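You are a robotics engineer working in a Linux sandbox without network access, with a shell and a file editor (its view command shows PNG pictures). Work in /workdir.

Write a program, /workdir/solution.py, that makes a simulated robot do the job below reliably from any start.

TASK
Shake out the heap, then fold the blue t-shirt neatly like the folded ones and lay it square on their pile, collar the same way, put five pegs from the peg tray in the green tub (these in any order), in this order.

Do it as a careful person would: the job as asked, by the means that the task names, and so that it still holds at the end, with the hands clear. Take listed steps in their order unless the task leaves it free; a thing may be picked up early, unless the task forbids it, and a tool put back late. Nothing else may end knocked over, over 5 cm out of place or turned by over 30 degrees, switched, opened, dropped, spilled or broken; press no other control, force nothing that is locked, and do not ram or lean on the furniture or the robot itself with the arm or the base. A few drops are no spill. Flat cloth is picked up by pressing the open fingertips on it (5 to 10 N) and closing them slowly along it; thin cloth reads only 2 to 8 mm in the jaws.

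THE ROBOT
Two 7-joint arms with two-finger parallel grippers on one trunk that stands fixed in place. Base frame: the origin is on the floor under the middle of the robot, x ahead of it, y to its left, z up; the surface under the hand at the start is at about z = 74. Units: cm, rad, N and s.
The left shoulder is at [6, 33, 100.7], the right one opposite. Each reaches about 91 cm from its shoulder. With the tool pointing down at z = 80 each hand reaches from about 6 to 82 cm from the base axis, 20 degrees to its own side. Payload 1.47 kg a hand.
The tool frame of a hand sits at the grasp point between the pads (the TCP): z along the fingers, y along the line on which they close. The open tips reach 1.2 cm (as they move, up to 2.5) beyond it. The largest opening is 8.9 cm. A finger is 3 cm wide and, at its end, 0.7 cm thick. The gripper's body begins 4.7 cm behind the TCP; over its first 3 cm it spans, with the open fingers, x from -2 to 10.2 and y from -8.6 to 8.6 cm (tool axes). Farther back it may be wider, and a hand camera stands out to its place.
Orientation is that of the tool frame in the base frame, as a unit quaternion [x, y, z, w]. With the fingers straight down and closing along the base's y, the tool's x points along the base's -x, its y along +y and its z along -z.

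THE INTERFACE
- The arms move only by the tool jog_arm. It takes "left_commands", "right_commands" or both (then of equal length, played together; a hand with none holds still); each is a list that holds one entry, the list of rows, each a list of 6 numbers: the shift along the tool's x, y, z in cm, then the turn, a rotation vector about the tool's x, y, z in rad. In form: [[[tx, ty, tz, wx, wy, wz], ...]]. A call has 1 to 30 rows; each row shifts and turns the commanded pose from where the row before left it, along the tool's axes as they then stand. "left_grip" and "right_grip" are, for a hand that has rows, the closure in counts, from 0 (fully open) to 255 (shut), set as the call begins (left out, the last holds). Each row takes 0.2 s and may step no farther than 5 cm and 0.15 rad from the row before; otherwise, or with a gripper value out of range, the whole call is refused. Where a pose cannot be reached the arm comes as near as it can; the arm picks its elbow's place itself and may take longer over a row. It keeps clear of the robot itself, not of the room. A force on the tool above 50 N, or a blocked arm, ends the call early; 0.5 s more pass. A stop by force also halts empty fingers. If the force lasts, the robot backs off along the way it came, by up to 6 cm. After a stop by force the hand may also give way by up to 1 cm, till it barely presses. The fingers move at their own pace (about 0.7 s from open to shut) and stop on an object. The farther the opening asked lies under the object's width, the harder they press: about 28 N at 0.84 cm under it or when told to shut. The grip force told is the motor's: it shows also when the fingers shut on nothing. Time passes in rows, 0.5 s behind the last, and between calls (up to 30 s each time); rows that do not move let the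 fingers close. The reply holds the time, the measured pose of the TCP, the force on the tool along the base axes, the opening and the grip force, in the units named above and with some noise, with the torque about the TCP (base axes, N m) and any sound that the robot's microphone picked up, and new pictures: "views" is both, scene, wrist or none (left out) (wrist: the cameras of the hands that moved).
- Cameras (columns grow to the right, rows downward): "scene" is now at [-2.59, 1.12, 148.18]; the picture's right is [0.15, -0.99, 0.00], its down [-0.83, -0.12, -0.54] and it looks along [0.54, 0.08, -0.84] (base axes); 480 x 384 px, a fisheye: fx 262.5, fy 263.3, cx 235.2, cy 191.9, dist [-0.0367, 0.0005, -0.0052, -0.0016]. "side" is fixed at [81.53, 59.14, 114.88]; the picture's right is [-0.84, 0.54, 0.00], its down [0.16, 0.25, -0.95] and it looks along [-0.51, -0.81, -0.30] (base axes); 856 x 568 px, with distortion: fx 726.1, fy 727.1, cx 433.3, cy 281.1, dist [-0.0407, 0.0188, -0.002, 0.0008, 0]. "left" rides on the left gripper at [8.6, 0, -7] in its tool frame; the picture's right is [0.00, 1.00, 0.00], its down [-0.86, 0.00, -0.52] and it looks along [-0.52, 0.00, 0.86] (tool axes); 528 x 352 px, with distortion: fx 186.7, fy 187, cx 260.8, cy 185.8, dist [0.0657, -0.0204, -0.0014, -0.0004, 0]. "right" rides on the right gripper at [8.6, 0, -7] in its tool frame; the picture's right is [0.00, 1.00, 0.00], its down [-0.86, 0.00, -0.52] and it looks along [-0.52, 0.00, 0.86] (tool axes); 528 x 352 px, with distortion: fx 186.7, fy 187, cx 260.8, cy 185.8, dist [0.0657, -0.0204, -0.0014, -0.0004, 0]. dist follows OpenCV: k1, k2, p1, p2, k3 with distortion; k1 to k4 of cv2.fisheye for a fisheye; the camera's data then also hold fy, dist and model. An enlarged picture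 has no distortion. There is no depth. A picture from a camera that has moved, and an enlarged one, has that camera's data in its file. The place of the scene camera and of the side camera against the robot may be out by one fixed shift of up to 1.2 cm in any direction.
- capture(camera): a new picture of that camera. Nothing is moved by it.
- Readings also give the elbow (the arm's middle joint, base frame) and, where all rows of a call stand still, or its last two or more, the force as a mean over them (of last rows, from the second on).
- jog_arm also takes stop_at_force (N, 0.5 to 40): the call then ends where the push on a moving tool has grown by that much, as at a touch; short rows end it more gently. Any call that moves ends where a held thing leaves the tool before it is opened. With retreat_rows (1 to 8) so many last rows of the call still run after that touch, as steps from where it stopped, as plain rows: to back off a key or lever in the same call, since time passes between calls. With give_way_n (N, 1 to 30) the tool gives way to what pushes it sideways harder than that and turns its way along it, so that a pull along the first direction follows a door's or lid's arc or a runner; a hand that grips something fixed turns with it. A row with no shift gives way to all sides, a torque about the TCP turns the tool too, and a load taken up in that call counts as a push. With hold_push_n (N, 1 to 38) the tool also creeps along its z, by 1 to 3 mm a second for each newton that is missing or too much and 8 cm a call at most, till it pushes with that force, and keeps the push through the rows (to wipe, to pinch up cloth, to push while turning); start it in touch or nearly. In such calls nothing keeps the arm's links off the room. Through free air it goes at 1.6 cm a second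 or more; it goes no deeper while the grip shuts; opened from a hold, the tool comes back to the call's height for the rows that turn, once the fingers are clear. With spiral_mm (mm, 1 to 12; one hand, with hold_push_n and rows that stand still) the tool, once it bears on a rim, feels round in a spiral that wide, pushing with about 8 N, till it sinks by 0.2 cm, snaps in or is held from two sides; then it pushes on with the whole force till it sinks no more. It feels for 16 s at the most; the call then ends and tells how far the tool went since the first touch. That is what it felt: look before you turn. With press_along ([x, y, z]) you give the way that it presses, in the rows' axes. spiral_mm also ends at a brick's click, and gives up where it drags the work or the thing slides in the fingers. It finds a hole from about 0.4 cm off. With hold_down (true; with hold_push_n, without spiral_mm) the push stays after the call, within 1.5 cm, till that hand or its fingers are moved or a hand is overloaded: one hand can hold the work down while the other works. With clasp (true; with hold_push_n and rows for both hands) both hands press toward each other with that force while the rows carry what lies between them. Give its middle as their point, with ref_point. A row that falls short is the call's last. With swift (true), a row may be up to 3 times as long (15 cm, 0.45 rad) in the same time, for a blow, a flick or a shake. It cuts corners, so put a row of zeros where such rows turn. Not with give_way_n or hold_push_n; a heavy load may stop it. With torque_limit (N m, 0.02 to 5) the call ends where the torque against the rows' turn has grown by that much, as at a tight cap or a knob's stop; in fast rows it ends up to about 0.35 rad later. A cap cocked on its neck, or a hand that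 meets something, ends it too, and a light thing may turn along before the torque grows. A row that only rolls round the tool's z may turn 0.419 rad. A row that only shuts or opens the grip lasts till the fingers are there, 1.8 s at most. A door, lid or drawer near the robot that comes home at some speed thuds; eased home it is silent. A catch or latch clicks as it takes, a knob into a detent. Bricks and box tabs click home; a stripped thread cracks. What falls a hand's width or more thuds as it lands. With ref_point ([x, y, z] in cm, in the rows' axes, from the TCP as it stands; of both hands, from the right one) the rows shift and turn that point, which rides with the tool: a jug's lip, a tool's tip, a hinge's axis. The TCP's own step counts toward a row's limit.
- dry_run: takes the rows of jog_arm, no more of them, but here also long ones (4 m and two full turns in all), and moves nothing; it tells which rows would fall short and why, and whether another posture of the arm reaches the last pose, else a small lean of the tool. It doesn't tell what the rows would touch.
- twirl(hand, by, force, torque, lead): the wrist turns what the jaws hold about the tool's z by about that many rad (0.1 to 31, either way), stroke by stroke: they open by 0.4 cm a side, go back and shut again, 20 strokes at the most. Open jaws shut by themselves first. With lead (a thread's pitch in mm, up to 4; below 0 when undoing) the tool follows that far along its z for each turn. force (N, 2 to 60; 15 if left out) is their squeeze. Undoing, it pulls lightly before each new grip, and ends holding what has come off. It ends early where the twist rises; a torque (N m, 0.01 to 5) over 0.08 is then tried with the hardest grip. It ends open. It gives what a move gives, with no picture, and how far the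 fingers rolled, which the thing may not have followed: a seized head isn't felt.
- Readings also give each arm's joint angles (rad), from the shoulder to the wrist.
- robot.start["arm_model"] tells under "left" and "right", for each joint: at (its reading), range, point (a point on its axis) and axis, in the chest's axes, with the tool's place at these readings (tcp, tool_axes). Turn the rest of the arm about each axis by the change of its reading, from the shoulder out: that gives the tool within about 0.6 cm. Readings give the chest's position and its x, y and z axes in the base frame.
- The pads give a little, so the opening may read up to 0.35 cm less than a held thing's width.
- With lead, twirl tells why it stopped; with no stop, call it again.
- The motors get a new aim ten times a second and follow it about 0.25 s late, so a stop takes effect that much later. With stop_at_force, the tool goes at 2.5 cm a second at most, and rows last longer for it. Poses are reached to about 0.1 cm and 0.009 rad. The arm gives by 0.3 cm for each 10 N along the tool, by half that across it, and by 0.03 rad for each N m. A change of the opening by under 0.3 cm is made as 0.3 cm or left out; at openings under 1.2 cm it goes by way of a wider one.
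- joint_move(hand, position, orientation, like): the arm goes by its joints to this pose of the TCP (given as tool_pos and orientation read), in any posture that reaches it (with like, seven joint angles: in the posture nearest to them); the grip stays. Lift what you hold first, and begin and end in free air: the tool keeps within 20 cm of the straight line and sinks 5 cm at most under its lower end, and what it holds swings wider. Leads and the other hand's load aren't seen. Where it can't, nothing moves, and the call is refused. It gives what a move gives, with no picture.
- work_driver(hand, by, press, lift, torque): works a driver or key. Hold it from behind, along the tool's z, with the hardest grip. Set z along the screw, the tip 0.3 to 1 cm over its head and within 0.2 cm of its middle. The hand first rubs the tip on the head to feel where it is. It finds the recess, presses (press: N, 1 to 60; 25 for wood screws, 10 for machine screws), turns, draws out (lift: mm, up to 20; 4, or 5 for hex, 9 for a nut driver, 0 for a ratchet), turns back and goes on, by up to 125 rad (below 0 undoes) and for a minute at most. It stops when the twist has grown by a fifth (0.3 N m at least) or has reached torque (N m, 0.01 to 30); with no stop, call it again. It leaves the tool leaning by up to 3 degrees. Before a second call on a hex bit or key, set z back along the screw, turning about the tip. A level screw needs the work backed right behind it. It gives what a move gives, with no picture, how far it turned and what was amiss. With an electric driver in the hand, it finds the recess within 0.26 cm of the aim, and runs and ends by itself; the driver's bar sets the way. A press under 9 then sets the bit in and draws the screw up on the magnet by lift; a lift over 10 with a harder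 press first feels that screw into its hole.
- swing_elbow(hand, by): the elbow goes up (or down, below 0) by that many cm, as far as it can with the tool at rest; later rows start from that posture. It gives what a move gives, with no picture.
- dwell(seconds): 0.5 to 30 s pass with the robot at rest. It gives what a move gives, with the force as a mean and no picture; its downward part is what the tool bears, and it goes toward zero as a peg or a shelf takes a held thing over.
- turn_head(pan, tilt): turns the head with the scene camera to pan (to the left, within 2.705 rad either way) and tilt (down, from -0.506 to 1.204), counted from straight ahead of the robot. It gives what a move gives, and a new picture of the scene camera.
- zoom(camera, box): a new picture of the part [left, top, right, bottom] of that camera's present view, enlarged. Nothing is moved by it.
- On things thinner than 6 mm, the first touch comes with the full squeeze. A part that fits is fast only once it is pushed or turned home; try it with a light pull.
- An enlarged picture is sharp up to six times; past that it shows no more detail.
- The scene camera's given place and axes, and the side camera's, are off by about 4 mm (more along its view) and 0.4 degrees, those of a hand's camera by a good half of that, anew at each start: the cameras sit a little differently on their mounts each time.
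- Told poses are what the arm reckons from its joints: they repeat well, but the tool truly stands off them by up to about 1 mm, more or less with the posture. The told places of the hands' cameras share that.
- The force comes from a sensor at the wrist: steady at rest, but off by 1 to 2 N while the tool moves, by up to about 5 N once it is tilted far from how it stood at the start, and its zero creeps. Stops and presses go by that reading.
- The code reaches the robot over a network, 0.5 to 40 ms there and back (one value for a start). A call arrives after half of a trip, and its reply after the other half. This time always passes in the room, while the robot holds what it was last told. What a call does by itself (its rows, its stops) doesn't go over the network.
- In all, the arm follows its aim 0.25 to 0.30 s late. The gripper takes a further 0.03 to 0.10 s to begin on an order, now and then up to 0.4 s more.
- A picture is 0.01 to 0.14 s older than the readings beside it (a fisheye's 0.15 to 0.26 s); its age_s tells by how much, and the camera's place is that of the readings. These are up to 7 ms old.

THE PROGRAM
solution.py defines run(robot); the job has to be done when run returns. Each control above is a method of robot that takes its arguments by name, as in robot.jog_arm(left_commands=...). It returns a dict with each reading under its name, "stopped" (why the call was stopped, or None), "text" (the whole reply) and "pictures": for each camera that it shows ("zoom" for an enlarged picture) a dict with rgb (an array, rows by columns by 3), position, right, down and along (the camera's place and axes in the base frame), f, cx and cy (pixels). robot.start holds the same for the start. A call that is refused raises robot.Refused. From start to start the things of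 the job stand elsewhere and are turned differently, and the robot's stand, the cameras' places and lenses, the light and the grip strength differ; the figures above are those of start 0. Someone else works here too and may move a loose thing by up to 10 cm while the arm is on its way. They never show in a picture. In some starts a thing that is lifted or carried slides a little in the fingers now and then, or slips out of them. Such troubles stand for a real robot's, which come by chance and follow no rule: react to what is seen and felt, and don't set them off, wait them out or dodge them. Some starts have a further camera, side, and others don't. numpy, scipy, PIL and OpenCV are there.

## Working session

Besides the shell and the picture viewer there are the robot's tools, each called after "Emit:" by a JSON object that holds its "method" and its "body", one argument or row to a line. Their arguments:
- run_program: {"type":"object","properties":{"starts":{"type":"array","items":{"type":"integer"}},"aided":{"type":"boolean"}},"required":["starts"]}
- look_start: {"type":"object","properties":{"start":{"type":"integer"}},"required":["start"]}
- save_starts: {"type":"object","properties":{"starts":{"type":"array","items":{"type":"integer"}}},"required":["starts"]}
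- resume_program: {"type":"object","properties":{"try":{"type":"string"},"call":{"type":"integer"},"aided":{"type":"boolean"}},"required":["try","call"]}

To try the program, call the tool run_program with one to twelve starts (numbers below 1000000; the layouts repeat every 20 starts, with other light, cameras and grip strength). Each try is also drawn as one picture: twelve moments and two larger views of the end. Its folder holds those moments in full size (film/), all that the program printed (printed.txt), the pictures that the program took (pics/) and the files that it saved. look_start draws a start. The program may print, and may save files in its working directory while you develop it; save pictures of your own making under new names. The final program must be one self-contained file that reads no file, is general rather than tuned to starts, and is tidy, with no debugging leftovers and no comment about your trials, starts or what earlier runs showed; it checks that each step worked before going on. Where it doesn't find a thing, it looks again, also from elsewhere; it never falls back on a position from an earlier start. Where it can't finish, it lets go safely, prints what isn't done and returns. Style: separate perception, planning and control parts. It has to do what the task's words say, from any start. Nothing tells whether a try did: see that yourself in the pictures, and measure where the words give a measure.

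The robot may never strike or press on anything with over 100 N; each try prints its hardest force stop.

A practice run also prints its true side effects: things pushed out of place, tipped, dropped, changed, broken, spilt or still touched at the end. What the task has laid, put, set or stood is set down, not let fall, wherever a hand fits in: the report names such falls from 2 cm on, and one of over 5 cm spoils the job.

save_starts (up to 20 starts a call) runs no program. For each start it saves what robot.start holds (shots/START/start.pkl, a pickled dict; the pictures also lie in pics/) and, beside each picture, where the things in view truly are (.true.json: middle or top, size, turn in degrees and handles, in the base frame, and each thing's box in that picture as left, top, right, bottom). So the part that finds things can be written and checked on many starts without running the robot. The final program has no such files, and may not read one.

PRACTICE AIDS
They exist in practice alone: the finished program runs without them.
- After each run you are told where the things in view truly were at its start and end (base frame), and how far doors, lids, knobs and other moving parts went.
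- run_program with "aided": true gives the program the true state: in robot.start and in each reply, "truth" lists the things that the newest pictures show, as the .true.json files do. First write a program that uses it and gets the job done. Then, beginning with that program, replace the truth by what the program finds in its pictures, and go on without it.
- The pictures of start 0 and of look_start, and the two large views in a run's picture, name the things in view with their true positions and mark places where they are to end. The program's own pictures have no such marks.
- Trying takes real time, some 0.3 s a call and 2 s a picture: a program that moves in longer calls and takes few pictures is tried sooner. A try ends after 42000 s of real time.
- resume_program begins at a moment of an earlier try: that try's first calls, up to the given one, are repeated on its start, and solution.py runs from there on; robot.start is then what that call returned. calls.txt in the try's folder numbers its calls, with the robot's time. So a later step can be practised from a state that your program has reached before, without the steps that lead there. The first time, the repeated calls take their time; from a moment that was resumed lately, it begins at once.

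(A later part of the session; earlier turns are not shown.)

View /workdir/tmp/a.png

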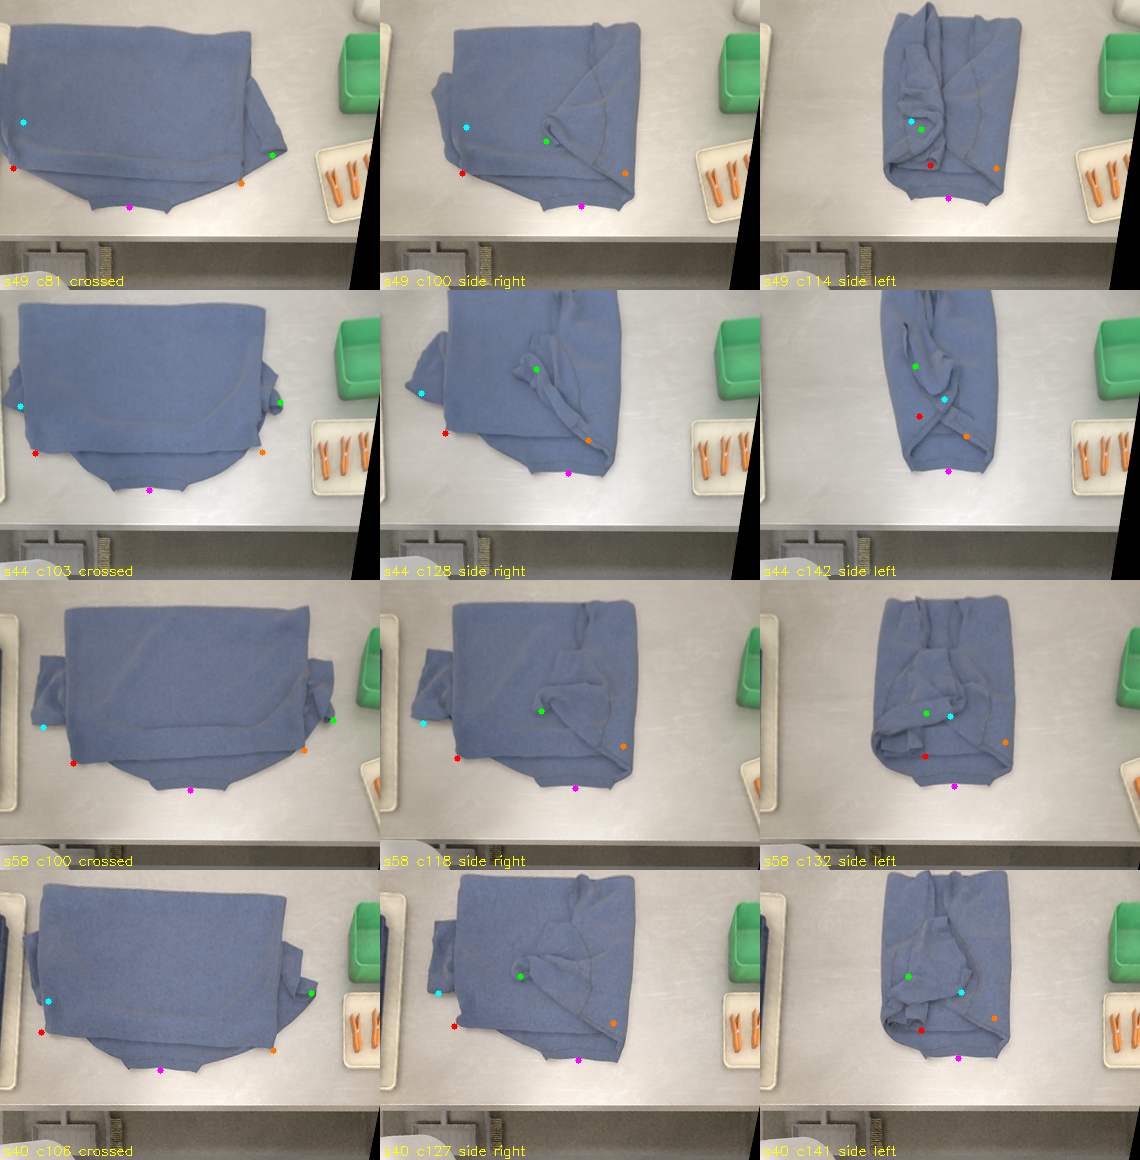

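```bash
cd /workdir && ls && wc -l dev/src/*.py && cat dev/build.sh && cat dev/src/f_job.py
```

```text
__pycache__
dev
pics
runs
shots
solution.py
start0
tmp
  146 dev/src/a_head.py
  121 dev/src/b_cam.py
  312 dev/src/c_see.py
  307 dev/src/d_plan.py
  246 dev/src/e_ctl.py
  702 dev/src/f_job.py
 1834 total
#!/bin/bash
cd /workdir; cat dev/src/{a_head,b_cam,c_see,d_plan,e_ctl,f_job}.py > solution.py; python3 -m py_compile solution.py && echo built; date
# --------------------------------------------------------------------- job

PEGS = 5
SLOTS = (-2.6, 2.6, 0, -1.3, 1.3)  # where the pegs go, across the tub
FRONT_CONTRAST = 0.02      # how clearly the neck's seam shows on a shirt that lies on its back
ALLOWANCE = vec(1.2, 1.3)  # the creases are set this much farther apart than the pile is long and wide
TAB = 3.9                  # how much of the pinched edge falls outward as the shirt is let go on the pile
SLANT = 0.045              # the right crease is set at this angle, since its far end rolls inward
OVERHANG = 2.2             # how far the shirt may reach beyond the pile
THICKNESS = 4.8            # how high it may stand on the pile
COLLAR_OFFSET = 3.6        # how far its neckline may lie off the middle
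LAST_ATTEMPT = 1100        # the latest time at which the shirt is begun anew, in s


class Job:
    """The steps of the task."""

    def __init__(self, robot):
        self.arms = Arms(robot)
        self.room, self.stacked = None, False
        self.strokes = []  # those by which the linen tray has left its place
        self.slant = 0     # 1 while the hands have the hem with their fingers closed toward its corners
        self.keep = int(abs(robot.start['right_tool_pos'][0]) * 100) % 2; log('VARIANT', self.keep)  #DEV

    @property
    def middle(self):
        return plan_middle(self.room)

    # looking

    def search(self, hand, find, name):
        """Looks for a thing with the head, then with a hand's camera from several places."""
        side = SIDE[hand]
        thing = find(self.arms.zoom(Box((48, side * 42), 0, (52, 70)).corners()))
        for spot in ((48, side * 36), (66, side * 33), (48, 5), (68, side * 5)):
            if not thing:
                self.arms.take_posture({hand: aim(spot, 106)})
                thing = find(self.arms.capture(hand))
        if not thing:
            raise Trouble(name + " can't be found")
        return thing

    def home_in(self, hand, find, name, guess, z, ahead=0.0, tolerance=2.5):
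        """Brings a hand over a thing and finds it with that hand's camera, until it is where it was expected."""
        for _ in range(6):
            goal = {hand: aim(guess.at(ahead, 0), z, guess.yaw)}
            if hand in self.arms.holding or norm(self.arms.tip(hand)[:2] - guess.origin) < 12:
                self.arms.lift(goal)
                self.arms.move(goal)
            else:
                self.arms.take_posture(goal)
            picture = self.arms.capture(hand)
            thing = find(picture, window(guess.origin, norm(guess.size) / 2 + 11))
            if thing and norm(thing.origin - guess.origin) < tolerance and abs(wrap(thing.yaw - guess.yaw, np.pi)) < 0.3:
                return thing, picture
            guess = thing or self.search(hand, lambda picture: find(picture, WHOLE_TABLE), name)
        raise Trouble(name + " can't be made out")

    def see_pile(self, guess, top, right=-np.inf):
        """The pile and its tray, as far as they lie to the left of a y."""
        self.arms.still(["left"], jaws=8)
        find = lambda picture, box: find_pile(picture, top - 0.3, (*box[:2], max(box[2], right), box[3]))
        pile, picture = self.home_in("left", find, "the pile", guess, top + 27, ahead=6)
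        return pile, find_linen_tray(picture, pile)

    def see(self, z=TABLE + 0.6, wide=False):
        """The loose shirt as it lies now."""
        half = 62 if wide else 39
        picture = self.arms.zoom([self.middle.at(-6, half), self.middle.at(-6, -half), self.middle.at(72, 0)])
        return Cloth(picture, self.room, self.arms.links(), z)

    def survey(self):
        """Finds the things on the table with the hands' cameras and sets the head's camera right by them."""
        arms = self.arms
        arms.park()
        arms.look()
        pile = self.search("left", lambda picture: find_pile(picture, TABLE + 3), "the pile")
        arms.take_posture({"left": aim(pile.origin, TABLE + 22)})
        arms.move({"left": aim(pile.origin, TABLE + 13)}, jaws={"left": 0})
        arms.move({"left": aim(pile.origin, TABLE + 1)}, stop_at_force=3)
        top = arms.tip("left")[2]
        arms.move({"left": aim(pile.origin, TABLE + 16)})
        pile, tray = self.see_pile(pile, top)
        seen = find_pile(arms.zoom(Box(pile.origin, 0, (52, 48)).corners()), top - 0.3, window(pile.origin, 28))
        shift = outline_shift(arms.view, seen.outline, pile.outline) if seen else np.zeros(2)
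        anchors = [(vec(*pile.at(8, 4) + shift, top), vec(*pile.at(8, 4), top))] if seen else []

        row = Box.around(np.vstack([peg.corners() for peg in self.search("right", find_pegs, "the pegs")]))
        arms.take_posture({"right": aim(row.origin + [1, 3], TABLE + 22)})
        picture = arms.capture("right")
        pegs = find_pegs(picture, window(row.origin, 24), 0.1) or self.search("right", find_pegs, "the pegs")
        peg_tray = find_peg_tray(picture, pegs)
        tub = self.search("right", find_tub, "the tub")
        tub = self.home_in("right", find_tub, "the tub", tub, TABLE + 20, tolerance=4)[0]
        arms.park(["right"])
        seen = find_pegs(arms.zoom(Box(peg_tray.origin, 0, (30, 34)).corners()), window(peg_tray.origin, 18), 0.1)
        if len(seen) == len(pegs):
            anchors.append([vec(*np.mean([peg.origin for peg in some], 0), PEG_LEVEL) for some in (seen, pegs)])
        if anchors:
            arms.mount_error = find_mount_error(arms.view, *np.array(anchors).transpose(1, 0, 2))
        arms.park()
        edge = find_table_edge(arms.zoom(Box((25, 8), 0, (30, 44)).corners()), 8)
        self.room = Room(edge, pile, top, tray, peg_tray, tub, len(pegs))
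        log('survey edge', edge, 'top', top, 'pile', pile, 'tray', tray, 'pegs', peg_tray, 'tub', tub, 'middle', self.middle, 'lane', plan_lane(self.room))  #DEV
        log('   anchors', [a - b for a, b in anchors], arms.mount_error[:3], np.degrees(arms.mount_error[3:]))  #DEV

    # shaking out

    def trail(self, hand, yaw):
        """Shakes the shirt from one hand and draws it out on the table, so that what hung lowest lies nearest."""
        arms, middle, ahead = self.arms, self.middle, 3.3 * abs(yaw)
        start = Frame((self.room.edge, min(middle.origin[1], 5)), 0) if hand == "left" else middle
        at = lambda frame, u, v, z: {hand: aim(frame.at(u, SIDE[hand] * v), TABLE + z, yaw)}
        arms.move({hand: arms.shifted(hand, z=10)}, at(middle, 22, 4, 50), at(middle, 19, 4, 78))
        arms.shake(vec(0, 0, 11), 3)
        arms.note('hang'); log('   yaw', yaw)  #DEV
        arms.move(at(start, 9 + ahead, 1, 77), at(middle, 28 + ahead, 7, 50), at(middle, 48 + ahead / 3, 11, 33),
                  at(middle, 55, 13, 20), step=4)

    def pinch_anywhere(self):
        """A pinch at a tip of the shirt or, if it has been put there, on top of the pile."""
        room = self.room
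        try:
            return pinch_sideways(self.see(wide=True), room)
        except Trouble:
            if not self.strokes:
                raise
        return Pinch("left", room.pile.at(-8, 0), room.pile.v, opening=6.5, z=room.top + 2)

    def take_ends(self):
        """Picks the heap up by a tip, and with the other hand by the end farthest from that. Gives the first pinch."""
        arms, first = self.arms, self.pinch_anywhere()
        arms.pinch([first])
        self.trail(first.hand, first.hanging_yaw())
        arms.note('trailed')  #DEV
        arms.pinch([pinch_farthest(OTHER[first.hand], self.see(), self.room, arms.tip(first.hand)[:2])])
        return first

    def shake_open(self, offset, yaws):
        """Holds the shirt up taut, shakes it and lays it down away from the robot, without letting go.

        Gives how far apart the hands got.
        """
        arms, frame = self.arms, Frame(self.middle.origin + offset, 0)
        at = lambda u, half, z: {hand: aim(frame.at(u, side * half), z, yaws.get(hand, 0) * (z > TABLE + 20))
                                 for hand, side in SIDE.items()}
        half = np.clip(arms.span() / 2 - 2, 12, 21)
        arms.move({hand: arms.shifted(hand, z=6) for hand in SIDE}, at(22, half, TABLE + 40), at(19, half, HANG))
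        arms.tighten(2.4, 4)
        half = arms.span() / 2 - 0.9
        arms.move(at(19, half, HANG))
        arms.shake(vec(9, 0, 6), 2)
        arms.note('two-hand hang')  #DEV
        arms.move(at(8, half, HANG), at(8, half, HANG - 10), at(34, half, TABLE + 33), at(51, min(half, 24), TABLE + 13),
                  at(54, min(half, 21), TABLE + 5), step=4)
        arms.note('laid')  #DEV
        return 2 * half

    def take_hem(self, first=None):
        """Shakes the shirt open and regrasps it, round by round, until the hands have the corners of its hem.

        The keeper is the hand that has one of them. Once the other has a sleeve, the keeper takes the second sleeve,
        and held by both sleeves the shirt shows its whole hem. The tip of the first pinch is taken for a sleeve.
        """
        arms, offset = self.arms, np.zeros(2)
        keeper, yaws = (OTHER[first.hand], {first.hand: first.hanging_yaw()}) if first else (None, {})
        if not self.keep: yaws = {}  #DEV
        for _ in range(7):
            if time.time() - _T0 > 9000: raise Trouble('DEV front end took too long')  #DEV
            span = self.shake_open(offset, yaws)
            cloth, held = self.see(), (arms.tip("left") + arms.tip("right"))[:2] / 2
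            corners = find_hem(cloth, held) if span > 2 * HALF_WIDTH - 3 else None
            pinches = corners and pinch_hem(corners, cloth, self.room, 0)
            log('   next', 'HEM' if pinches else 'hem out of reach' if corners else 'lowest' if not keeper else 'sleeve' if hung_by_sleeve(cloth, held, OTHER[keeper]) else 'neck', 'keeper', keeper, hem_side(cloth, held), 'span', span, 'first', bool(first))  #DEV
            if pinches:
                arms.release(SIDE)
                self.slant = 0
                return arms.pinch(pinches)
            if corners and not offset.any():
                offset = np.clip(self.middle.at(19, 0) - np.mean(list(corners.values()), 0), [-4, -8], [4, 8])
                continue
            keeper, offset = keeper and (hem_side(cloth, held) or keeper), np.zeros(2)
            if not keeper:
                pinch = pinch_lowest(cloth, self.room, held)
                keeper = pinch.hand
            elif first and first.hand != keeper or hung_by_sleeve(cloth, held, OTHER[keeper]):
                pinch, keeper = pinch_below(keeper, cloth, self.room, held), None
            else:
                pinch = pinch_below(OTHER[keeper], cloth, self.room, held)
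            first, yaws[pinch.hand] = None, 0
            arms.release([pinch.hand])
            arms.pinch([pinch])
        raise Trouble("the shirt's hem did not come out")

    def hang_by_hem(self, lane):
        """Lifts the shirt by its hem, pulls that straight and shakes it. Gives half the distance between the hands."""
        arms, foot, inward = self.arms, Frame((self.room.edge, lane.origin[1]), 0), self.slant * QUARTER
        now = wrap(bearing(arms.tip("left") - arms.tip("right")) - QUARTER)
        half, centre = np.clip(arms.span() / 2 - 1, 17, 20.5), (arms.tip("left") + arms.tip("right"))[:2] / 2
        arms.move({hand: arms.shifted(hand, z=7) for hand in SIDE},
                  abreast(Frame((centre + foot.at(22, 0)) / 2, now / 2), 0, half, TABLE + 26, inward),
                  abreast(foot, 22, half, TABLE + 45, inward), abreast(foot, 20, half, HANG, inward))
        arms.tighten(3.6, 1.6, widest=50)
        half = arms.span() / 2 - 0.25
        arms.move(abreast(foot, 20, half, HANG, inward))
        arms.shake(vec(9, 0, 7), 2)
        arms.note('hem hang')  #DEV
        return half

    def lay_out(self, lane, half):
        """Lays the upper part of the shirt, held by its hem, along the lane."""
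        end, inward = min(53, 85 - lane.origin[0]), self.slant * QUARTER
        self.arms.move(abreast(lane, 1, half, HANG, inward), abreast(lane, 2, half, HANG - 6, inward),
                       abreast(lane, end, half, TABLE + 14, self.slant * 1.05), step=3.5)
        self.arms.note('hem lay')  #DEV

    def front_is_up(self, body):
        picture = self.arms.zoom(Box(body.at(6, 0), 0, (26, 30)).corners())
        contrast = find_scoop(picture, body, TABLE + 0.8, 2)[0]
        t = self.arms.truth(); front = t and t['own_corners'][0][1] < t['own_corners'][1][1]; log('   FACING', f'{contrast:.4f}', 'truth front', front)  #DEV
        return contrast > FRONT_CONTRAST

    def change_hands(self, lane, half):
        """Turns the hanging shirt round: lays its hem down sideways and takes each corner with the other hand."""
        arms, foot, k = self.arms, Frame((self.room.edge, lane.origin[1]), 0), self.slant
        end = Frame((self.room.edge + 5.5 + half, max(self.room.free_strip()[0] + 8, -7)), -QUARTER)
        arms.move(abreast(foot, 43, half, TABLE + 31, k * QUARTER), abreast(foot, 24, half, HANG - 6, k * QUARTER))
        arms.move(abreast(Frame(end.at(-20, -3), -0.3), 0, half, TABLE + 52, k * QUARTER),
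                  abreast(Frame(end.at(-26, -1), -0.9), 0, half, TABLE + 37, k * QUARTER),
                  abreast(end, -28, half, TABLE + 25, k * QUARTER), abreast(end, -8, half, TABLE + 8, k * 1.0),
                  abreast(end, -3, half, TABLE + 3, k * 0.8), abreast(end, 0, half, TABLE + 2.4, k * 0.8), step=3.5)
        arms.note('sideways')  #DEV
        arms.release(SIDE, dict.fromkeys(SIDE, 2 * end.u))
        arms.park()
        cloth, self.slant = self.see(), 1
        corners = {hand: cloth.tip(end.u - side * end.v, end.at(1.5, -side * (half + 0.5)), 6) for hand, side in SIDE.items()}
        pinches = all(corner is not None for corner in corners.values()) and pinch_hem(corners, cloth, self.room, 1)
        if not pinches:
            raise Trouble("the hem's corners can't be reached")
        arms.pinch(pinches)

    def spread(self):
        """Shakes the heap out and lays the shirt on its front, still held by its hem. Gives its frame."""
        wanted = lane = plan_lane(self.room)
        self.take_hem(self.take_ends())
        failures, corrected = 0, False
        for _ in range(8):
            if time.time() - _T0 > 10500: raise Trouble('DEV front end took too long')  #DEV
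            half = self.hang_by_hem(lane)
            if failures >= 2:
                log('   not the hem, half', half)  #DEV
                self.take_hem()
                failures = 0
                continue
            if half < 19:
                log('   not the hem: narrow', half)  #DEV
< truncated lines 276-436 >
... Box(pile.origin, room.pile.yaw + wrap(pile.yaw - room.pile.yaw, np.pi), room.pile.size)
        guess = room.tray.moved(room.pile, pile)
        arms.move({"left": aim(guess.at(6, side * 12), room.top + 24, guess.yaw)})
        room.put_tray(find_rim(arms.capture("left"), guess, side))
        log('   seen', pile, 'guess', guess, 'rim', room.tray)  #DEV

    def slide_tray(self, grip, way):
        """Slides the linen tray, with its pile, along a way. Tells whether the fingers kept their hold on its rim."""
        arms, tray = self.arms, self.room.tray
        rim = lambda frame, height, wider=0: on_rim(frame, tray.size[1] + wider, grip, height)
        holds = lambda: 0.25 < arms.opening("left") < 0.8 and arms.tip("left")[2] < TABLE + 1.3
        arms.take_posture(rim(tray, 14))
        arms.move(rim(tray, 3), jaws={"left": 2.2})
        if not arms.move(rim(tray, 0), step=2, stop_at_force=5) and arms.tip("left")[2] > TABLE + 1:
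            arms.move(rim(tray, 2.5, 0.8), rim(tray, 0, 0.8), step=2, stop_at_force=10)
        arms.still(["left"], jaws=0)
        arms.note('rim')  #DEV
        arrived = holds()
        for start, end in zip([tray] + way, way):
            if arrived:
                arrived = arms.move(*[rim(frame, 0.3) for frame in between(start, end)], step=1, stop_at_force=35) and holds()
                hand = Frame(arms.tip("left")[:2], arms.aims["left"][3])
                self.room.put_tray(Frame(hand.at(-grip[0], -grip[1] * tray.size[1] / 2), hand.yaw))
                arms.note('slid tray'); log('   torque', arms.state['left_wrist_torque'], arrived, arms.state['stopped'])  #DEV
        arms.still(["left"], jaws=2.2)
        arms.move(rim(self.room.tray, 4.5), rim(self.room.tray, 13.5))
        return arrived

    def stroke(self, grip, way):
        """Brings the linen tray to the end of a way, with a new look and a new grip where it does not follow."""
        room = self.room
        for _ in range(5):
            passed = np.argmin([norm(frame.origin - room.tray.origin) + 20 * abs(frame.yaw - room.tray.yaw) for frame in way])
            if self.slide_tray(grip, way[min(passed + 1, len(way) - 1):]):
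                return
            self.see_tray(grip[1])
            if norm(room.tray.origin - way[-1].origin) < 2.5 and abs(room.tray.yaw - way[-1].yaw) < 0.15:
                return
        raise Trouble("the linen tray did not come along")

    def bring_pile(self, cloth):
        """Brings the pile beside the folded shirt, to where both hands reach it, with its collar to the left."""
        room, limit = self.room, cloth.points[:, 1].max()
        room.pile, room.tray = self.see_pile(room.pile, room.top)
        log('   pile', room.pile, 'tray', room.tray)  #DEV
        for grip, way in plan_tray_strokes(room, limit):
            self.strokes.append((grip, way))
            self.stroke(grip, way)
        room.pile = self.see_pile(room.pile, room.top, limit + 3)[0]
        room.tray = Box(room.tray.at(room.tray.local(room.pile.origin)[0], 0), room.tray.yaw, room.tray.size)
        log('   pile', room.pile, 'tray', room.tray)  #DEV

    def pinch_packet(self, frame):
        """Pinches the folded shirt's right edge through all its layers. Gives a frame along that edge and the places."""
        self.arms.park()
        cloth, packet = self.see_packet(frame)
        length = packet.size[0]
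        points = {hand: packet.at(u, 1.6 - cloth.reach(packet, 1, -1, u, 1.5))
                  for hand, u in (("left", 11.3 - length / 2), ("right", length / 2 - 3))}
        if np.isnan(list(points.values())).any():
            raise Trouble("the folded shirt's edge is not in sight")
        edge = Frame((points["left"] + points["right"]) / 2, packet.yaw)
        base = Frame(edge.at(edge.local(packet.origin)[0], 0), edge.yaw)
        self.arms.pinch([Pinch(hand, point, -base.v, base.yaw, 5.6, z=TABLE + 0.5) for hand, point in points.items()])
        return base, {hand: base.local(point) for hand, point in points.items()}

    def lay_on_pile(self, places, neck):
        """Lays the shirt, which hangs from its right edge, on the pile in an S: the left flap, then the rest over it.

        The neck hangs so far below the fingertips.
        """
        arms, pile, top = self.arms, self.room.pile, self.room.top
        base, half = Frame(pile.at(0.3, 0), pile.yaw - np.pi), (pile.size + ALLOWANCE)[1] / 2
        end = half - TAB + np.clip((neck - half + TAB) / 2, -1.2, 1.2)
        turning, height = -half - 1, end + half + 1.5
        hold = lambda v, z, lag=0.3, hanging=True: along_edge(base, places, v, top + z, lag, hanging)
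        arms.move(hold(turning + 45 - height, 45), step=2)
        arms.still(SIDE, 3)
        arms.note('above'); log('   neck', neck, 'end', end, places); self.shot(top + 22)  #DEV
        arms.move(hold(turning, height), step=1.5)
        arms.note('turning'); self.shot(top + 12)  #DEV
        arms.move(hold(end - 6, 8.2, 0.15, False), hold(end, 2.2, 0, False), step=1.5)
        arms.note('put'); self.shot(top + 3)  #DEV
        arms.release(SIDE, opening=2.6)
        self.stacked = True
        arms.move(hold(end + 3.5, 4.2, 0, False), hold(half + 2, 12, 0, False), step=1.2)

    def stack(self, frame, neck):
        """Lifts the folded shirt by its right edge and lays it on the pile, which turns its front up."""
        self.bring_pile(self.see_packet(frame)[0])
        base, places = self.pinch_packet(frame)
        self.arms.move(along_edge(base, places, 2, TABLE + 7),
                       along_edge(Frame(base.at(-2, 11), -0.3), places, 0, TABLE + 25),
                       along_edge(Frame((46, base.origin[1] + 20), -1), places, 0, TABLE + 46, 0.15), step=2)
        self.arms.note('packet hang'); self.shot(TABLE + 25)  #DEV
        self.lay_on_pile(places, neck)

    def shot(self, z):  #DEV
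        arms = self.arms; c = (arms.tip('left') + arms.tip('right')) / 2; h = max(c[2] - z, 6)  #DEV
        p = arms.view.project(np.array([(c[0] + a, c[1] + b, z + d) for a in (-22, 8) for b in (-22, 26) for d in (-h, h)]))  #DEV
        arms.call('zoom', camera='scene', box=[int(x) for x in np.r_[np.clip(p.min(0), 0, (480, 384)), np.clip(p.max(0), 0, (480, 384))]])  #DEV
        with suppress(arms.robot.Refused): arms.call('capture', camera='side')  #DEV
    def inspect(self):
        """Looks at the stack from above its collar and from above its other half. Gives what is amiss, or None."""
        arms, pile, top = self.arms, self.room.pile, self.room.top
        arms.lift(SIDE)
        arms.park(["right"])
        arms.still(["left"], jaws=8)
        pictures = []
        for u in (9, -11):
            arms.take_posture({"left": aim(pile.at(u, 0), top + 27, pile.yaw)})
            pictures.append(arms.capture("left"))
        contrast, scoop = find_scoop(pictures[0], Frame(pile.at(pile.size[0] / 2, 0), pile.yaw + np.pi), top + 2, 8)
        beyond = max(find_overhang(picture, pile, top + 2, end) for picture, end in zip(pictures, (1, -1)))
        log('   STACK scoop', f'{contrast:.4f}', scoop, 'beyond', beyond, 'height', find_height(pictures, pile, top))  #DEV
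        arms.zoom(Box(pile.origin, 0, (50, 46)).corners()); arms.note('released'); log('     ', arms.truth(), [t for t in arms.reply.get('truth', []) if 'folded' in t['name']][:1])  #DEV
        with suppress(arms.robot.Refused): arms.call('capture', camera='side')  #DEV
        if contrast < 0.6 * FRONT_CONTRAST or abs(scoop[1]) > COLLAR_OFFSET:
            return "the shirt's collar is not in the middle on top"
        if beyond > OVERHANG:
            return "the shirt does not lie square on the pile"
        return "the shirt does not lie smooth" if find_height(pictures, pile, top) > THICKNESS else None

    def clear_tray(self):
        """Lifts the shirt away from the linen tray, or off the pile, and sets it down in the middle."""
        pinch = self.pinch_anywhere()
        self.arms.pinch([pinch])
        self.stacked = False
        self.arms.move({pinch.hand: self.arms.shifted(pinch.hand, z=12)},
                       {pinch.hand: aim(self.middle.at(22, 18 * (pinch.hand == "left")), TABLE + 62)})
        self.let_go()

    def return_tray(self):
        """Slides the linen tray back the way it came, and looks whether it is in its place."""
        while self.strokes:
            grip, way = self.strokes[-1]
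            self.stroke(grip, way[::-1])
            if len(self.strokes) == 1:
                self.see_tray(grip[1])
                if norm(self.room.tray.origin - way[0].origin) > 3 or abs(self.room.tray.yaw - way[0].yaw) > 0.2:
                    self.stroke(grip, way[:1])
            self.strokes.pop()
        self.arms.park()

    # pegs

    def loose_pegs(self, picture, box=WHOLE_TABLE):
        """The pegs that are not in the tub, the one nearest to the middle of a window first."""
        pegs = find_pegs(picture, box, 0.1 if box[1] - box[0] < 50 else 0.2)
        return sorted((peg for peg in pegs if self.room.tub.gap(peg.origin) > 0.5),
                      key=lambda peg: norm(peg.origin - [np.mean(box[:2]), np.mean(box[2:])]))

    def see_pegs(self, closely):
        """The loose pegs as the head sees them; where it sees none, a hand's camera may look again."""
        arms, room = self.arms, self.room
        arms.park()
        picture = arms.zoom(Box(room.peg_tray.origin + [10, 8], 0, (52, 64)).corners())
        room.tub = find_tub(picture) or room.tub
        pegs = self.loose_pegs(picture)
        if closely and not pegs:
            with suppress(Trouble):
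                return self.search("right", self.loose_pegs, "a peg")
        return pegs

    def move_peg(self, guess, slot):
        """Puts the loose peg that is nearest to a guess in the tub. Tells whether it got there."""
        arms, room = self.arms, self.room
        nearest = lambda picture, box: next(iter(self.loose_pegs(picture, box)), None)
        peg = self.home_in("right", nearest, "a peg", guess, TABLE + 12, tolerance=1.2)[0]
        arms.move({"right": aim(peg.origin, TABLE + 3.5, peg.yaw)}, jaws={"right": 3.2})
        arms.move({"right": aim(peg.origin, TABLE + 0.8, peg.yaw)}, step=1.5, stop_at_force=6)
        if arms.tip("right")[2] < TABLE + 1.6:
            arms.still(["right"], jaws=0.8)
        arms.note('peg')  #DEV
        if not 1.1 < arms.opening("right") < 2.3:
            arms.still(["right"], jaws=3.2)
            return False
        arms.holding.add("right")
        room.tub = self.home_in("right", find_tub, "the tub", room.tub, TABLE + 13)[0]
        place = lambda z: {"right": aim(room.tub.at(0, slot), z, room.tub.yaw)}
        arms.move(place(TABLE + 5))
        arms.move(place(TABLE + 0.8), step=1.5, stop_at_force=3)
        arrived = arms.opening("right") > 1.1
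        arms.note('in tub')  #DEV
        arms.release(["right"], opening=2.6)
        arms.lift(["right"])
        return arrived

    def put_pegs(self):
        """Puts five pegs in the tub, with a look before each and after the last."""
        done = 0
        for _ in range(3 * PEGS):
            loose = self.see_pegs(closely=done < PEGS)
            log('   loose pegs', len(loose), 'done', done)  #DEV
            done = min(done, max(self.room.pegs, PEGS) - len(loose))
            if done >= PEGS or not loose:
                break
            try:
                done += self.move_peg(loose[0], SLOTS[max(done, 0)])
            except Trouble:
                log('TROUBLE peg', sys.exc_info()[1])  #DEV
                self.let_go()
        self.arms.park()
        if done < PEGS:
            raise Trouble("not all five pegs are known to lie in the tub")

    # the whole

    def let_go(self):
        """Sets down what the hands still hold, in the middle of the table, and puts them aside."""
        arms = self.arms
        for _ in range(3):
            try:
                arms.holding = {hand for hand in arms.holding if 0.1 < arms.opening(hand) < 2.3}
                empty = set(SIDE) - arms.holding
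                if empty:
                    arms.release(empty, opening=3)
                    arms.park(empty)
                if any(arms.tip(hand)[2] > TABLE + 4 for hand in arms.holding):
                    half = min(arms.span() / 2, 14) if len(arms.holding) == 2 else 0
                    z = max(arms.tip(hand)[2] for hand in arms.holding)
                    for u, height in ((22, max(z, TABLE + 20)), (40, TABLE + 16), (44, TABLE + 3)):
                        aims = abreast(self.middle, u, half, height)
                        arms.move({hand: np.r_[aims[hand][:3], arms.aims[hand][3], 0, 0] for hand in arms.holding})
                if arms.holding:
                    arms.release(arms.holding, opening=3)
                return arms.park()
            except Trouble:
                log('TROUBLE let_go', sys.exc_info()[1])  #DEV
                continue

    def shirt(self):
        """Shakes out, folds and stacks the shirt, and begins anew if that goes wrong. Gives what is amiss, or None."""
        amiss = None
        for _ in range(5):
            if time.time() - _T0 > 5500: break  #DEV
            if self.arms.state["clock"] > LAST_ATTEMPT:
                break
            try:
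                if self.strokes:
                    self.clear_tray()
                    self.return_tray()
                self.stack(*self.fold(self.spread()))
                amiss = self.inspect()
                if not amiss:
                    break
                log('AMISS', amiss)  #DEV
            except Trouble as trouble:
                amiss = str(trouble)
                log('TROUBLE', amiss); self.arms.note('trouble'); self.arms.call('capture', camera='scene')  #DEV
                self.let_go()
        return amiss

    def attempt(self, step):
        """Does a step. Where it can't be done, lets go and gives the reason."""
        try:
            step()
        except Trouble as trouble:
            self.let_go()
            return str(trouble)
        return None

    def do(self):
        """Does the whole task. Gives what is not done."""
        lost = self.attempt(self.survey)
        if lost:
            return [lost, "the shirt is not folded", "the pegs are not in the tub"]
        undone = [self.shirt()]
        if self.attempt(self.return_tray):
            undone.append("the linen tray is not back in its place")
        if not self.stacked:
            undone.append("the shirt is not on the pile, and so the pegs are left in their tray")
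        else:
            undone.append(self.attempt(self.put_pegs))
        return [reason for reason in undone if reason]


def run(robot):
    job = Job(robot)
    for reason in job.do():
        print("Not done:", reason)
    job.arms.note('end')  #DEV
_run = run  #DEV
def run(robot):  #DEV
    try: _run(robot)  #DEV
    except Exception: import traceback; log(traceback.format_exc()); print(traceback.format_exc())  #DEV
```

```bash
cd /workdir && sed -n 222,392p dev/src/f_job.py
```

```text
    def change_hands(self, lane, half):
        """Turns the hanging shirt round: lays its hem down sideways and takes each corner with the other hand."""
        arms, foot, k = self.arms, Frame((self.room.edge, lane.origin[1]), 0), self.slant
        end = Frame((self.room.edge + 5.5 + half, max(self.room.free_strip()[0] + 8, -7)), -QUARTER)
        arms.move(abreast(foot, 43, half, TABLE + 31, k * QUARTER), abreast(foot, 24, half, HANG - 6, k * QUARTER))
        arms.move(abreast(Frame(end.at(-20, -3), -0.3), 0, half, TABLE + 52, k * QUARTER),
                  abreast(Frame(end.at(-26, -1), -0.9), 0, half, TABLE + 37, k * QUARTER),
                  abreast(end, -28, half, TABLE + 25, k * QUARTER), abreast(end, -8, half, TABLE + 8, k * 1.0),
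                  abreast(end, -3, half, TABLE + 3, k * 0.8), abreast(end, 0, half, TABLE + 2.4, k * 0.8), step=3.5)
        arms.note('sideways')  #DEV
        arms.release(SIDE, dict.fromkeys(SIDE, 2 * end.u))
        arms.park()
        cloth, self.slant = self.see(), 1
        corners = {hand: cloth.tip(end.u - side * end.v, end.at(1.5, -side * (half + 0.5)), 6) for hand, side in SIDE.items()}
        pinches = all(corner is not None for corner in corners.values()) and pinch_hem(corners, cloth, self.room, 1)
        if not pinches:
            raise Trouble("the hem's corners can't be reached")
        arms.pinch(pinches)

    def spread(self):
        """Shakes the heap out and lays the shirt on its front, still held by its hem. Gives its frame."""
        wanted = lane = plan_lane(self.room)
        self.take_hem(self.take_ends())
        failures, corrected = 0, False
        for _ in range(8):
            if time.time() - _T0 > 10500: raise Trouble('DEV front end took too long')  #DEV
            half = self.hang_by_hem(lane)
            if failures >= 2:
                log('   not the hem, half', half)  #DEV
                self.take_hem()
                failures = 0
                continue
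            if half < 19:
                log('   not the hem: narrow', half)  #DEV
                self.change_hands(lane, max(half, 17))
                failures += 1
                continue
            self.lay_out(lane, half)
            body = find_body(self.see(), lane)
            if body is None:
                failures += 1
                lane = Frame(wanted.at(2 * (failures % 2), 0), 0)
            elif self.front_is_up(body):
                self.change_hands(lane, half)
            elif has_room(self.room, body) or corrected and body.origin[0] > self.room.edge - 0.5:
                return body
            else:
                miss = (wanted.origin - body.origin) * [1, 0.8]
                lane, corrected = Frame(lane.origin + np.clip(miss, [0, -5], [4, 5]), 0), True
                log('   no room, lane', lane)  #DEV
        raise Trouble("the shirt did not come to lie flat")

    # folding

    def follow(self, flap, within=2.0):
        """Looks where the shirt has slid to while the hands have a flap. Gives its outline, unless the arms hide it."""
        with suppress(Trouble):
            cloth = self.see(TABLE + 1)
            if flap.rest is not None:
                flap.shirt = track(cloth, flap.shirt, flap.rest, within)
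            return cloth

    def turn_over(self, flap, corrections):
        """Carries a raised flap over, draws it on until the crease is in its place, and lets it go."""
        arms = self.arms
        arms.move(flap.aims(0, 0.85), flap.aims(-0.55, 0.5), flap.aims(-1, 0.12), step=2.4)
        for _ in range(corrections):
            cloth = self.follow(flap)
            beyond = cloth and flap.overshoot(cloth)
            log('   overshoot', beyond, 'further', flap.further, 'tension', arms.tension())  #DEV
            if not beyond or max(beyond.values()) < 0.45 and min(beyond.values()) > -1:
                break
            again = bool(min(beyond.values()) < -1)
            for hand, error in beyond.items():
                flap.further[hand] += np.clip(1.7 * error, -8, 8) - 2 * again if again else np.clip(1.7 * error, -0.5, 8)
            if max(flap.further.values()) > 7:
                raise Trouble("a crease does not come to its place")
            flap.slacken(np.clip(0.2 * (arms.tension() - 3), 0, 1))
            arms.move(*[flap.aims(-0.3, 0.6), flap.aims(0.15, 0.85), flap.aims(-0.55, 0.5)] * again,
                      flap.aims(-1, 0.12), step=2)
        arms.move(flap.aims(-1, 0), step=1.5)
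        arms.release(SIDE, dict.fromkeys(SIDE, -2.2 * flap.crease.u), 2.2)
        arms.park()

    def fold_across(self, body, length):
        """Folds the hem, which the hands hold, back to the shoulders, a little to the left to spare the right sleeve."""
        arms, flap = self.arms, Flap(body, Frame((length, 0), 0), (-19, 19), 8)
        log('   hands in body', [body.local(arms.tip(hand)[:2]) for hand in SIDE])  #DEV
        for hand, side in SIDE.items():
            flap.hold(hand, body.at(DROP, 0.7 + side * arms.span() / 2), body.yaw - side * self.slant * 1.05, turns=self.slant)
        flap.slacken(1.1)
        arms.move(flap.aims(0.4, 0.65), step=2.5)
        self.turn_over(flap, corrections=5)
        arms.note('crossed')  #DEV
        return flap.shirt

    def see_folded(self, guess, across):
        """The shirt that is folded to its length: its outline, its frame and that length."""
        cloth = self.see(TABLE + 1)
        frame = find_folded(cloth, guess, across)
        length = np.nanmedian([cloth.reach(frame, 0, 1, v) for v in np.linspace(*across, 7)])
        log('   folded', frame, 'length', length, [cloth.reach(frame, 0, 1, v) for v in (20, 12, 0, -12, -20)], 'left', [cloth.reach(frame, 1, 1, u) for u in range(4, 36, 5)], 'right', [cloth.reach(frame, 1, -1, u) for u in range(4, 36, 5)])  #DEV
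        if not abs(length - self.room.pile.size[0] - 1.5) < 3:
            raise Trouble("the shirt is not folded to its length")
        return cloth, frame, length

    def pinch_flap(self, cloth, frame, length, hand, offset, slant=0.0):
        """Pinches the side that lies toward a hand: that hand at its far corner, the other one at its sleeve."""
        side, outline = SIDE[hand], frame.local(cloth.points)
        end = np.nanmin([cloth.reach(frame, 0, 1, side * 19), length + 2])
        corner = pinch_side(hand, side, frame, cloth, self.room, np.arange(end - 2.4, end - 9, -0.5),
                            yaw=frame.yaw, opening=4.4, z=TABLE + 0.3)
        sleeve = pinch_shoulder(OTHER[hand], side, frame, cloth, self.room, opening=4.4, lean=0.5)
        self.arms.pinch([sleeve, corner])
        flap = Flap(frame, Frame((0, side * (offset - 6 * slant)), side * (QUARTER + slant)),
                    sorted((-side * 7, -side * (length - 2))), 2, rest=outline[side * outline[:, 1] < 3])
        flap.hold(hand, corner.point - 1.8 * corner.outward, *corner.aim[3:5])
        flap.hold(sleeve.hand, sleeve.point, *sleeve.aim[3:5])
        return flap

    def draw_sleeve_out(self, flap):
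        """Draws the right sleeve outward until the shirt begins to follow."""
        arms, before = self.arms, flap.crease
        outward = unit(before.u + 0.25 * flap.shirt.u)
        arms.move({"left": arms.shifted("left", z=3.5), "right": arms.shifted("right", z=0.6)})
        level = flap.shirt.local(arms.tip("left")[:2])[0]
        start = flap.shirt.at(level, 0)
        for _ in range(4):
            goal = arms.shifted("left", 2 * outward)
            if (goal[:2] - start) @ before.u > 33 or norm(goal[:2] - SHOULDER["left"][:2]) > REACH + 2:
                break
            arms.move({"left": goal}, step=1)
            self.follow(flap)
            if (flap.shirt.at(level, 0) - start) @ before.u > 0.4:
                break
        flap.hold("left", arms.tip("left")[:2] + 0.5 * before.u, *arms.aims["left"][3:5])
        arms.note('sleeve out'); log('   places', flap.places)  #DEV

    def slide_right(self, flap, shift):
        """Draws the whole shirt to the right by its raised flap."""
        flat = flap.aims(1, 0)
        raised = lambda by: {hand: goal + vec(0, -by, 8, 0, 0, 0) for hand, goal in flat.items()}
        self.arms.move(raised(-3.5), raised(shift - 2.8), step=1.6)
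        flap.shirt = Frame(flap.shirt.origin - [0, shift], flap.shirt.yaw)
        self.arms.note('slid'); log('   shift', shift, 'expected', flap.shirt)  #DEV
        self.follow(flap, 5)

    def fold_right(self, frame, offset):
        """Folds the right side in, with its sleeve, at an offset from the collar's middle."""
        flap = self.pinch_flap(*self.see_folded(frame, (-18, 18)), "right", offset, SLANT)
        self.draw_sleeve_out(flap)
        flap.slacken(0.6)
        shift = plan_slide(self.room, flap.shirt)
        if shift > 1.5:
            self.slide_right(flap, shift)
        else:
            self.arms.move(flap.aims(0.8, 0.4), step=2.2)
        flap.slacken(1.3, ["right"])
        self.turn_over(flap, corrections=5)
        self.arms.note('side right')  #DEV
        return flap.shirt

    def fold(self, frame):
        """Folds the shirt to the size of the pile. Gives its frame, and how far its neck lies from its right edge."""
        length, width = self.room.pile.size + ALLOWANCE
        offset = width / 2 - TAB
        frame = self.fold_right(self.fold_across(frame, length), offset - 0.7)
        cloth, frame, length = self.see_folded(frame, (-2, 19))
        edge = find_edge(cloth, frame, 1, -1, np.arange(8.0, 32))
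        log('   right edge', edge)  #DEV
```

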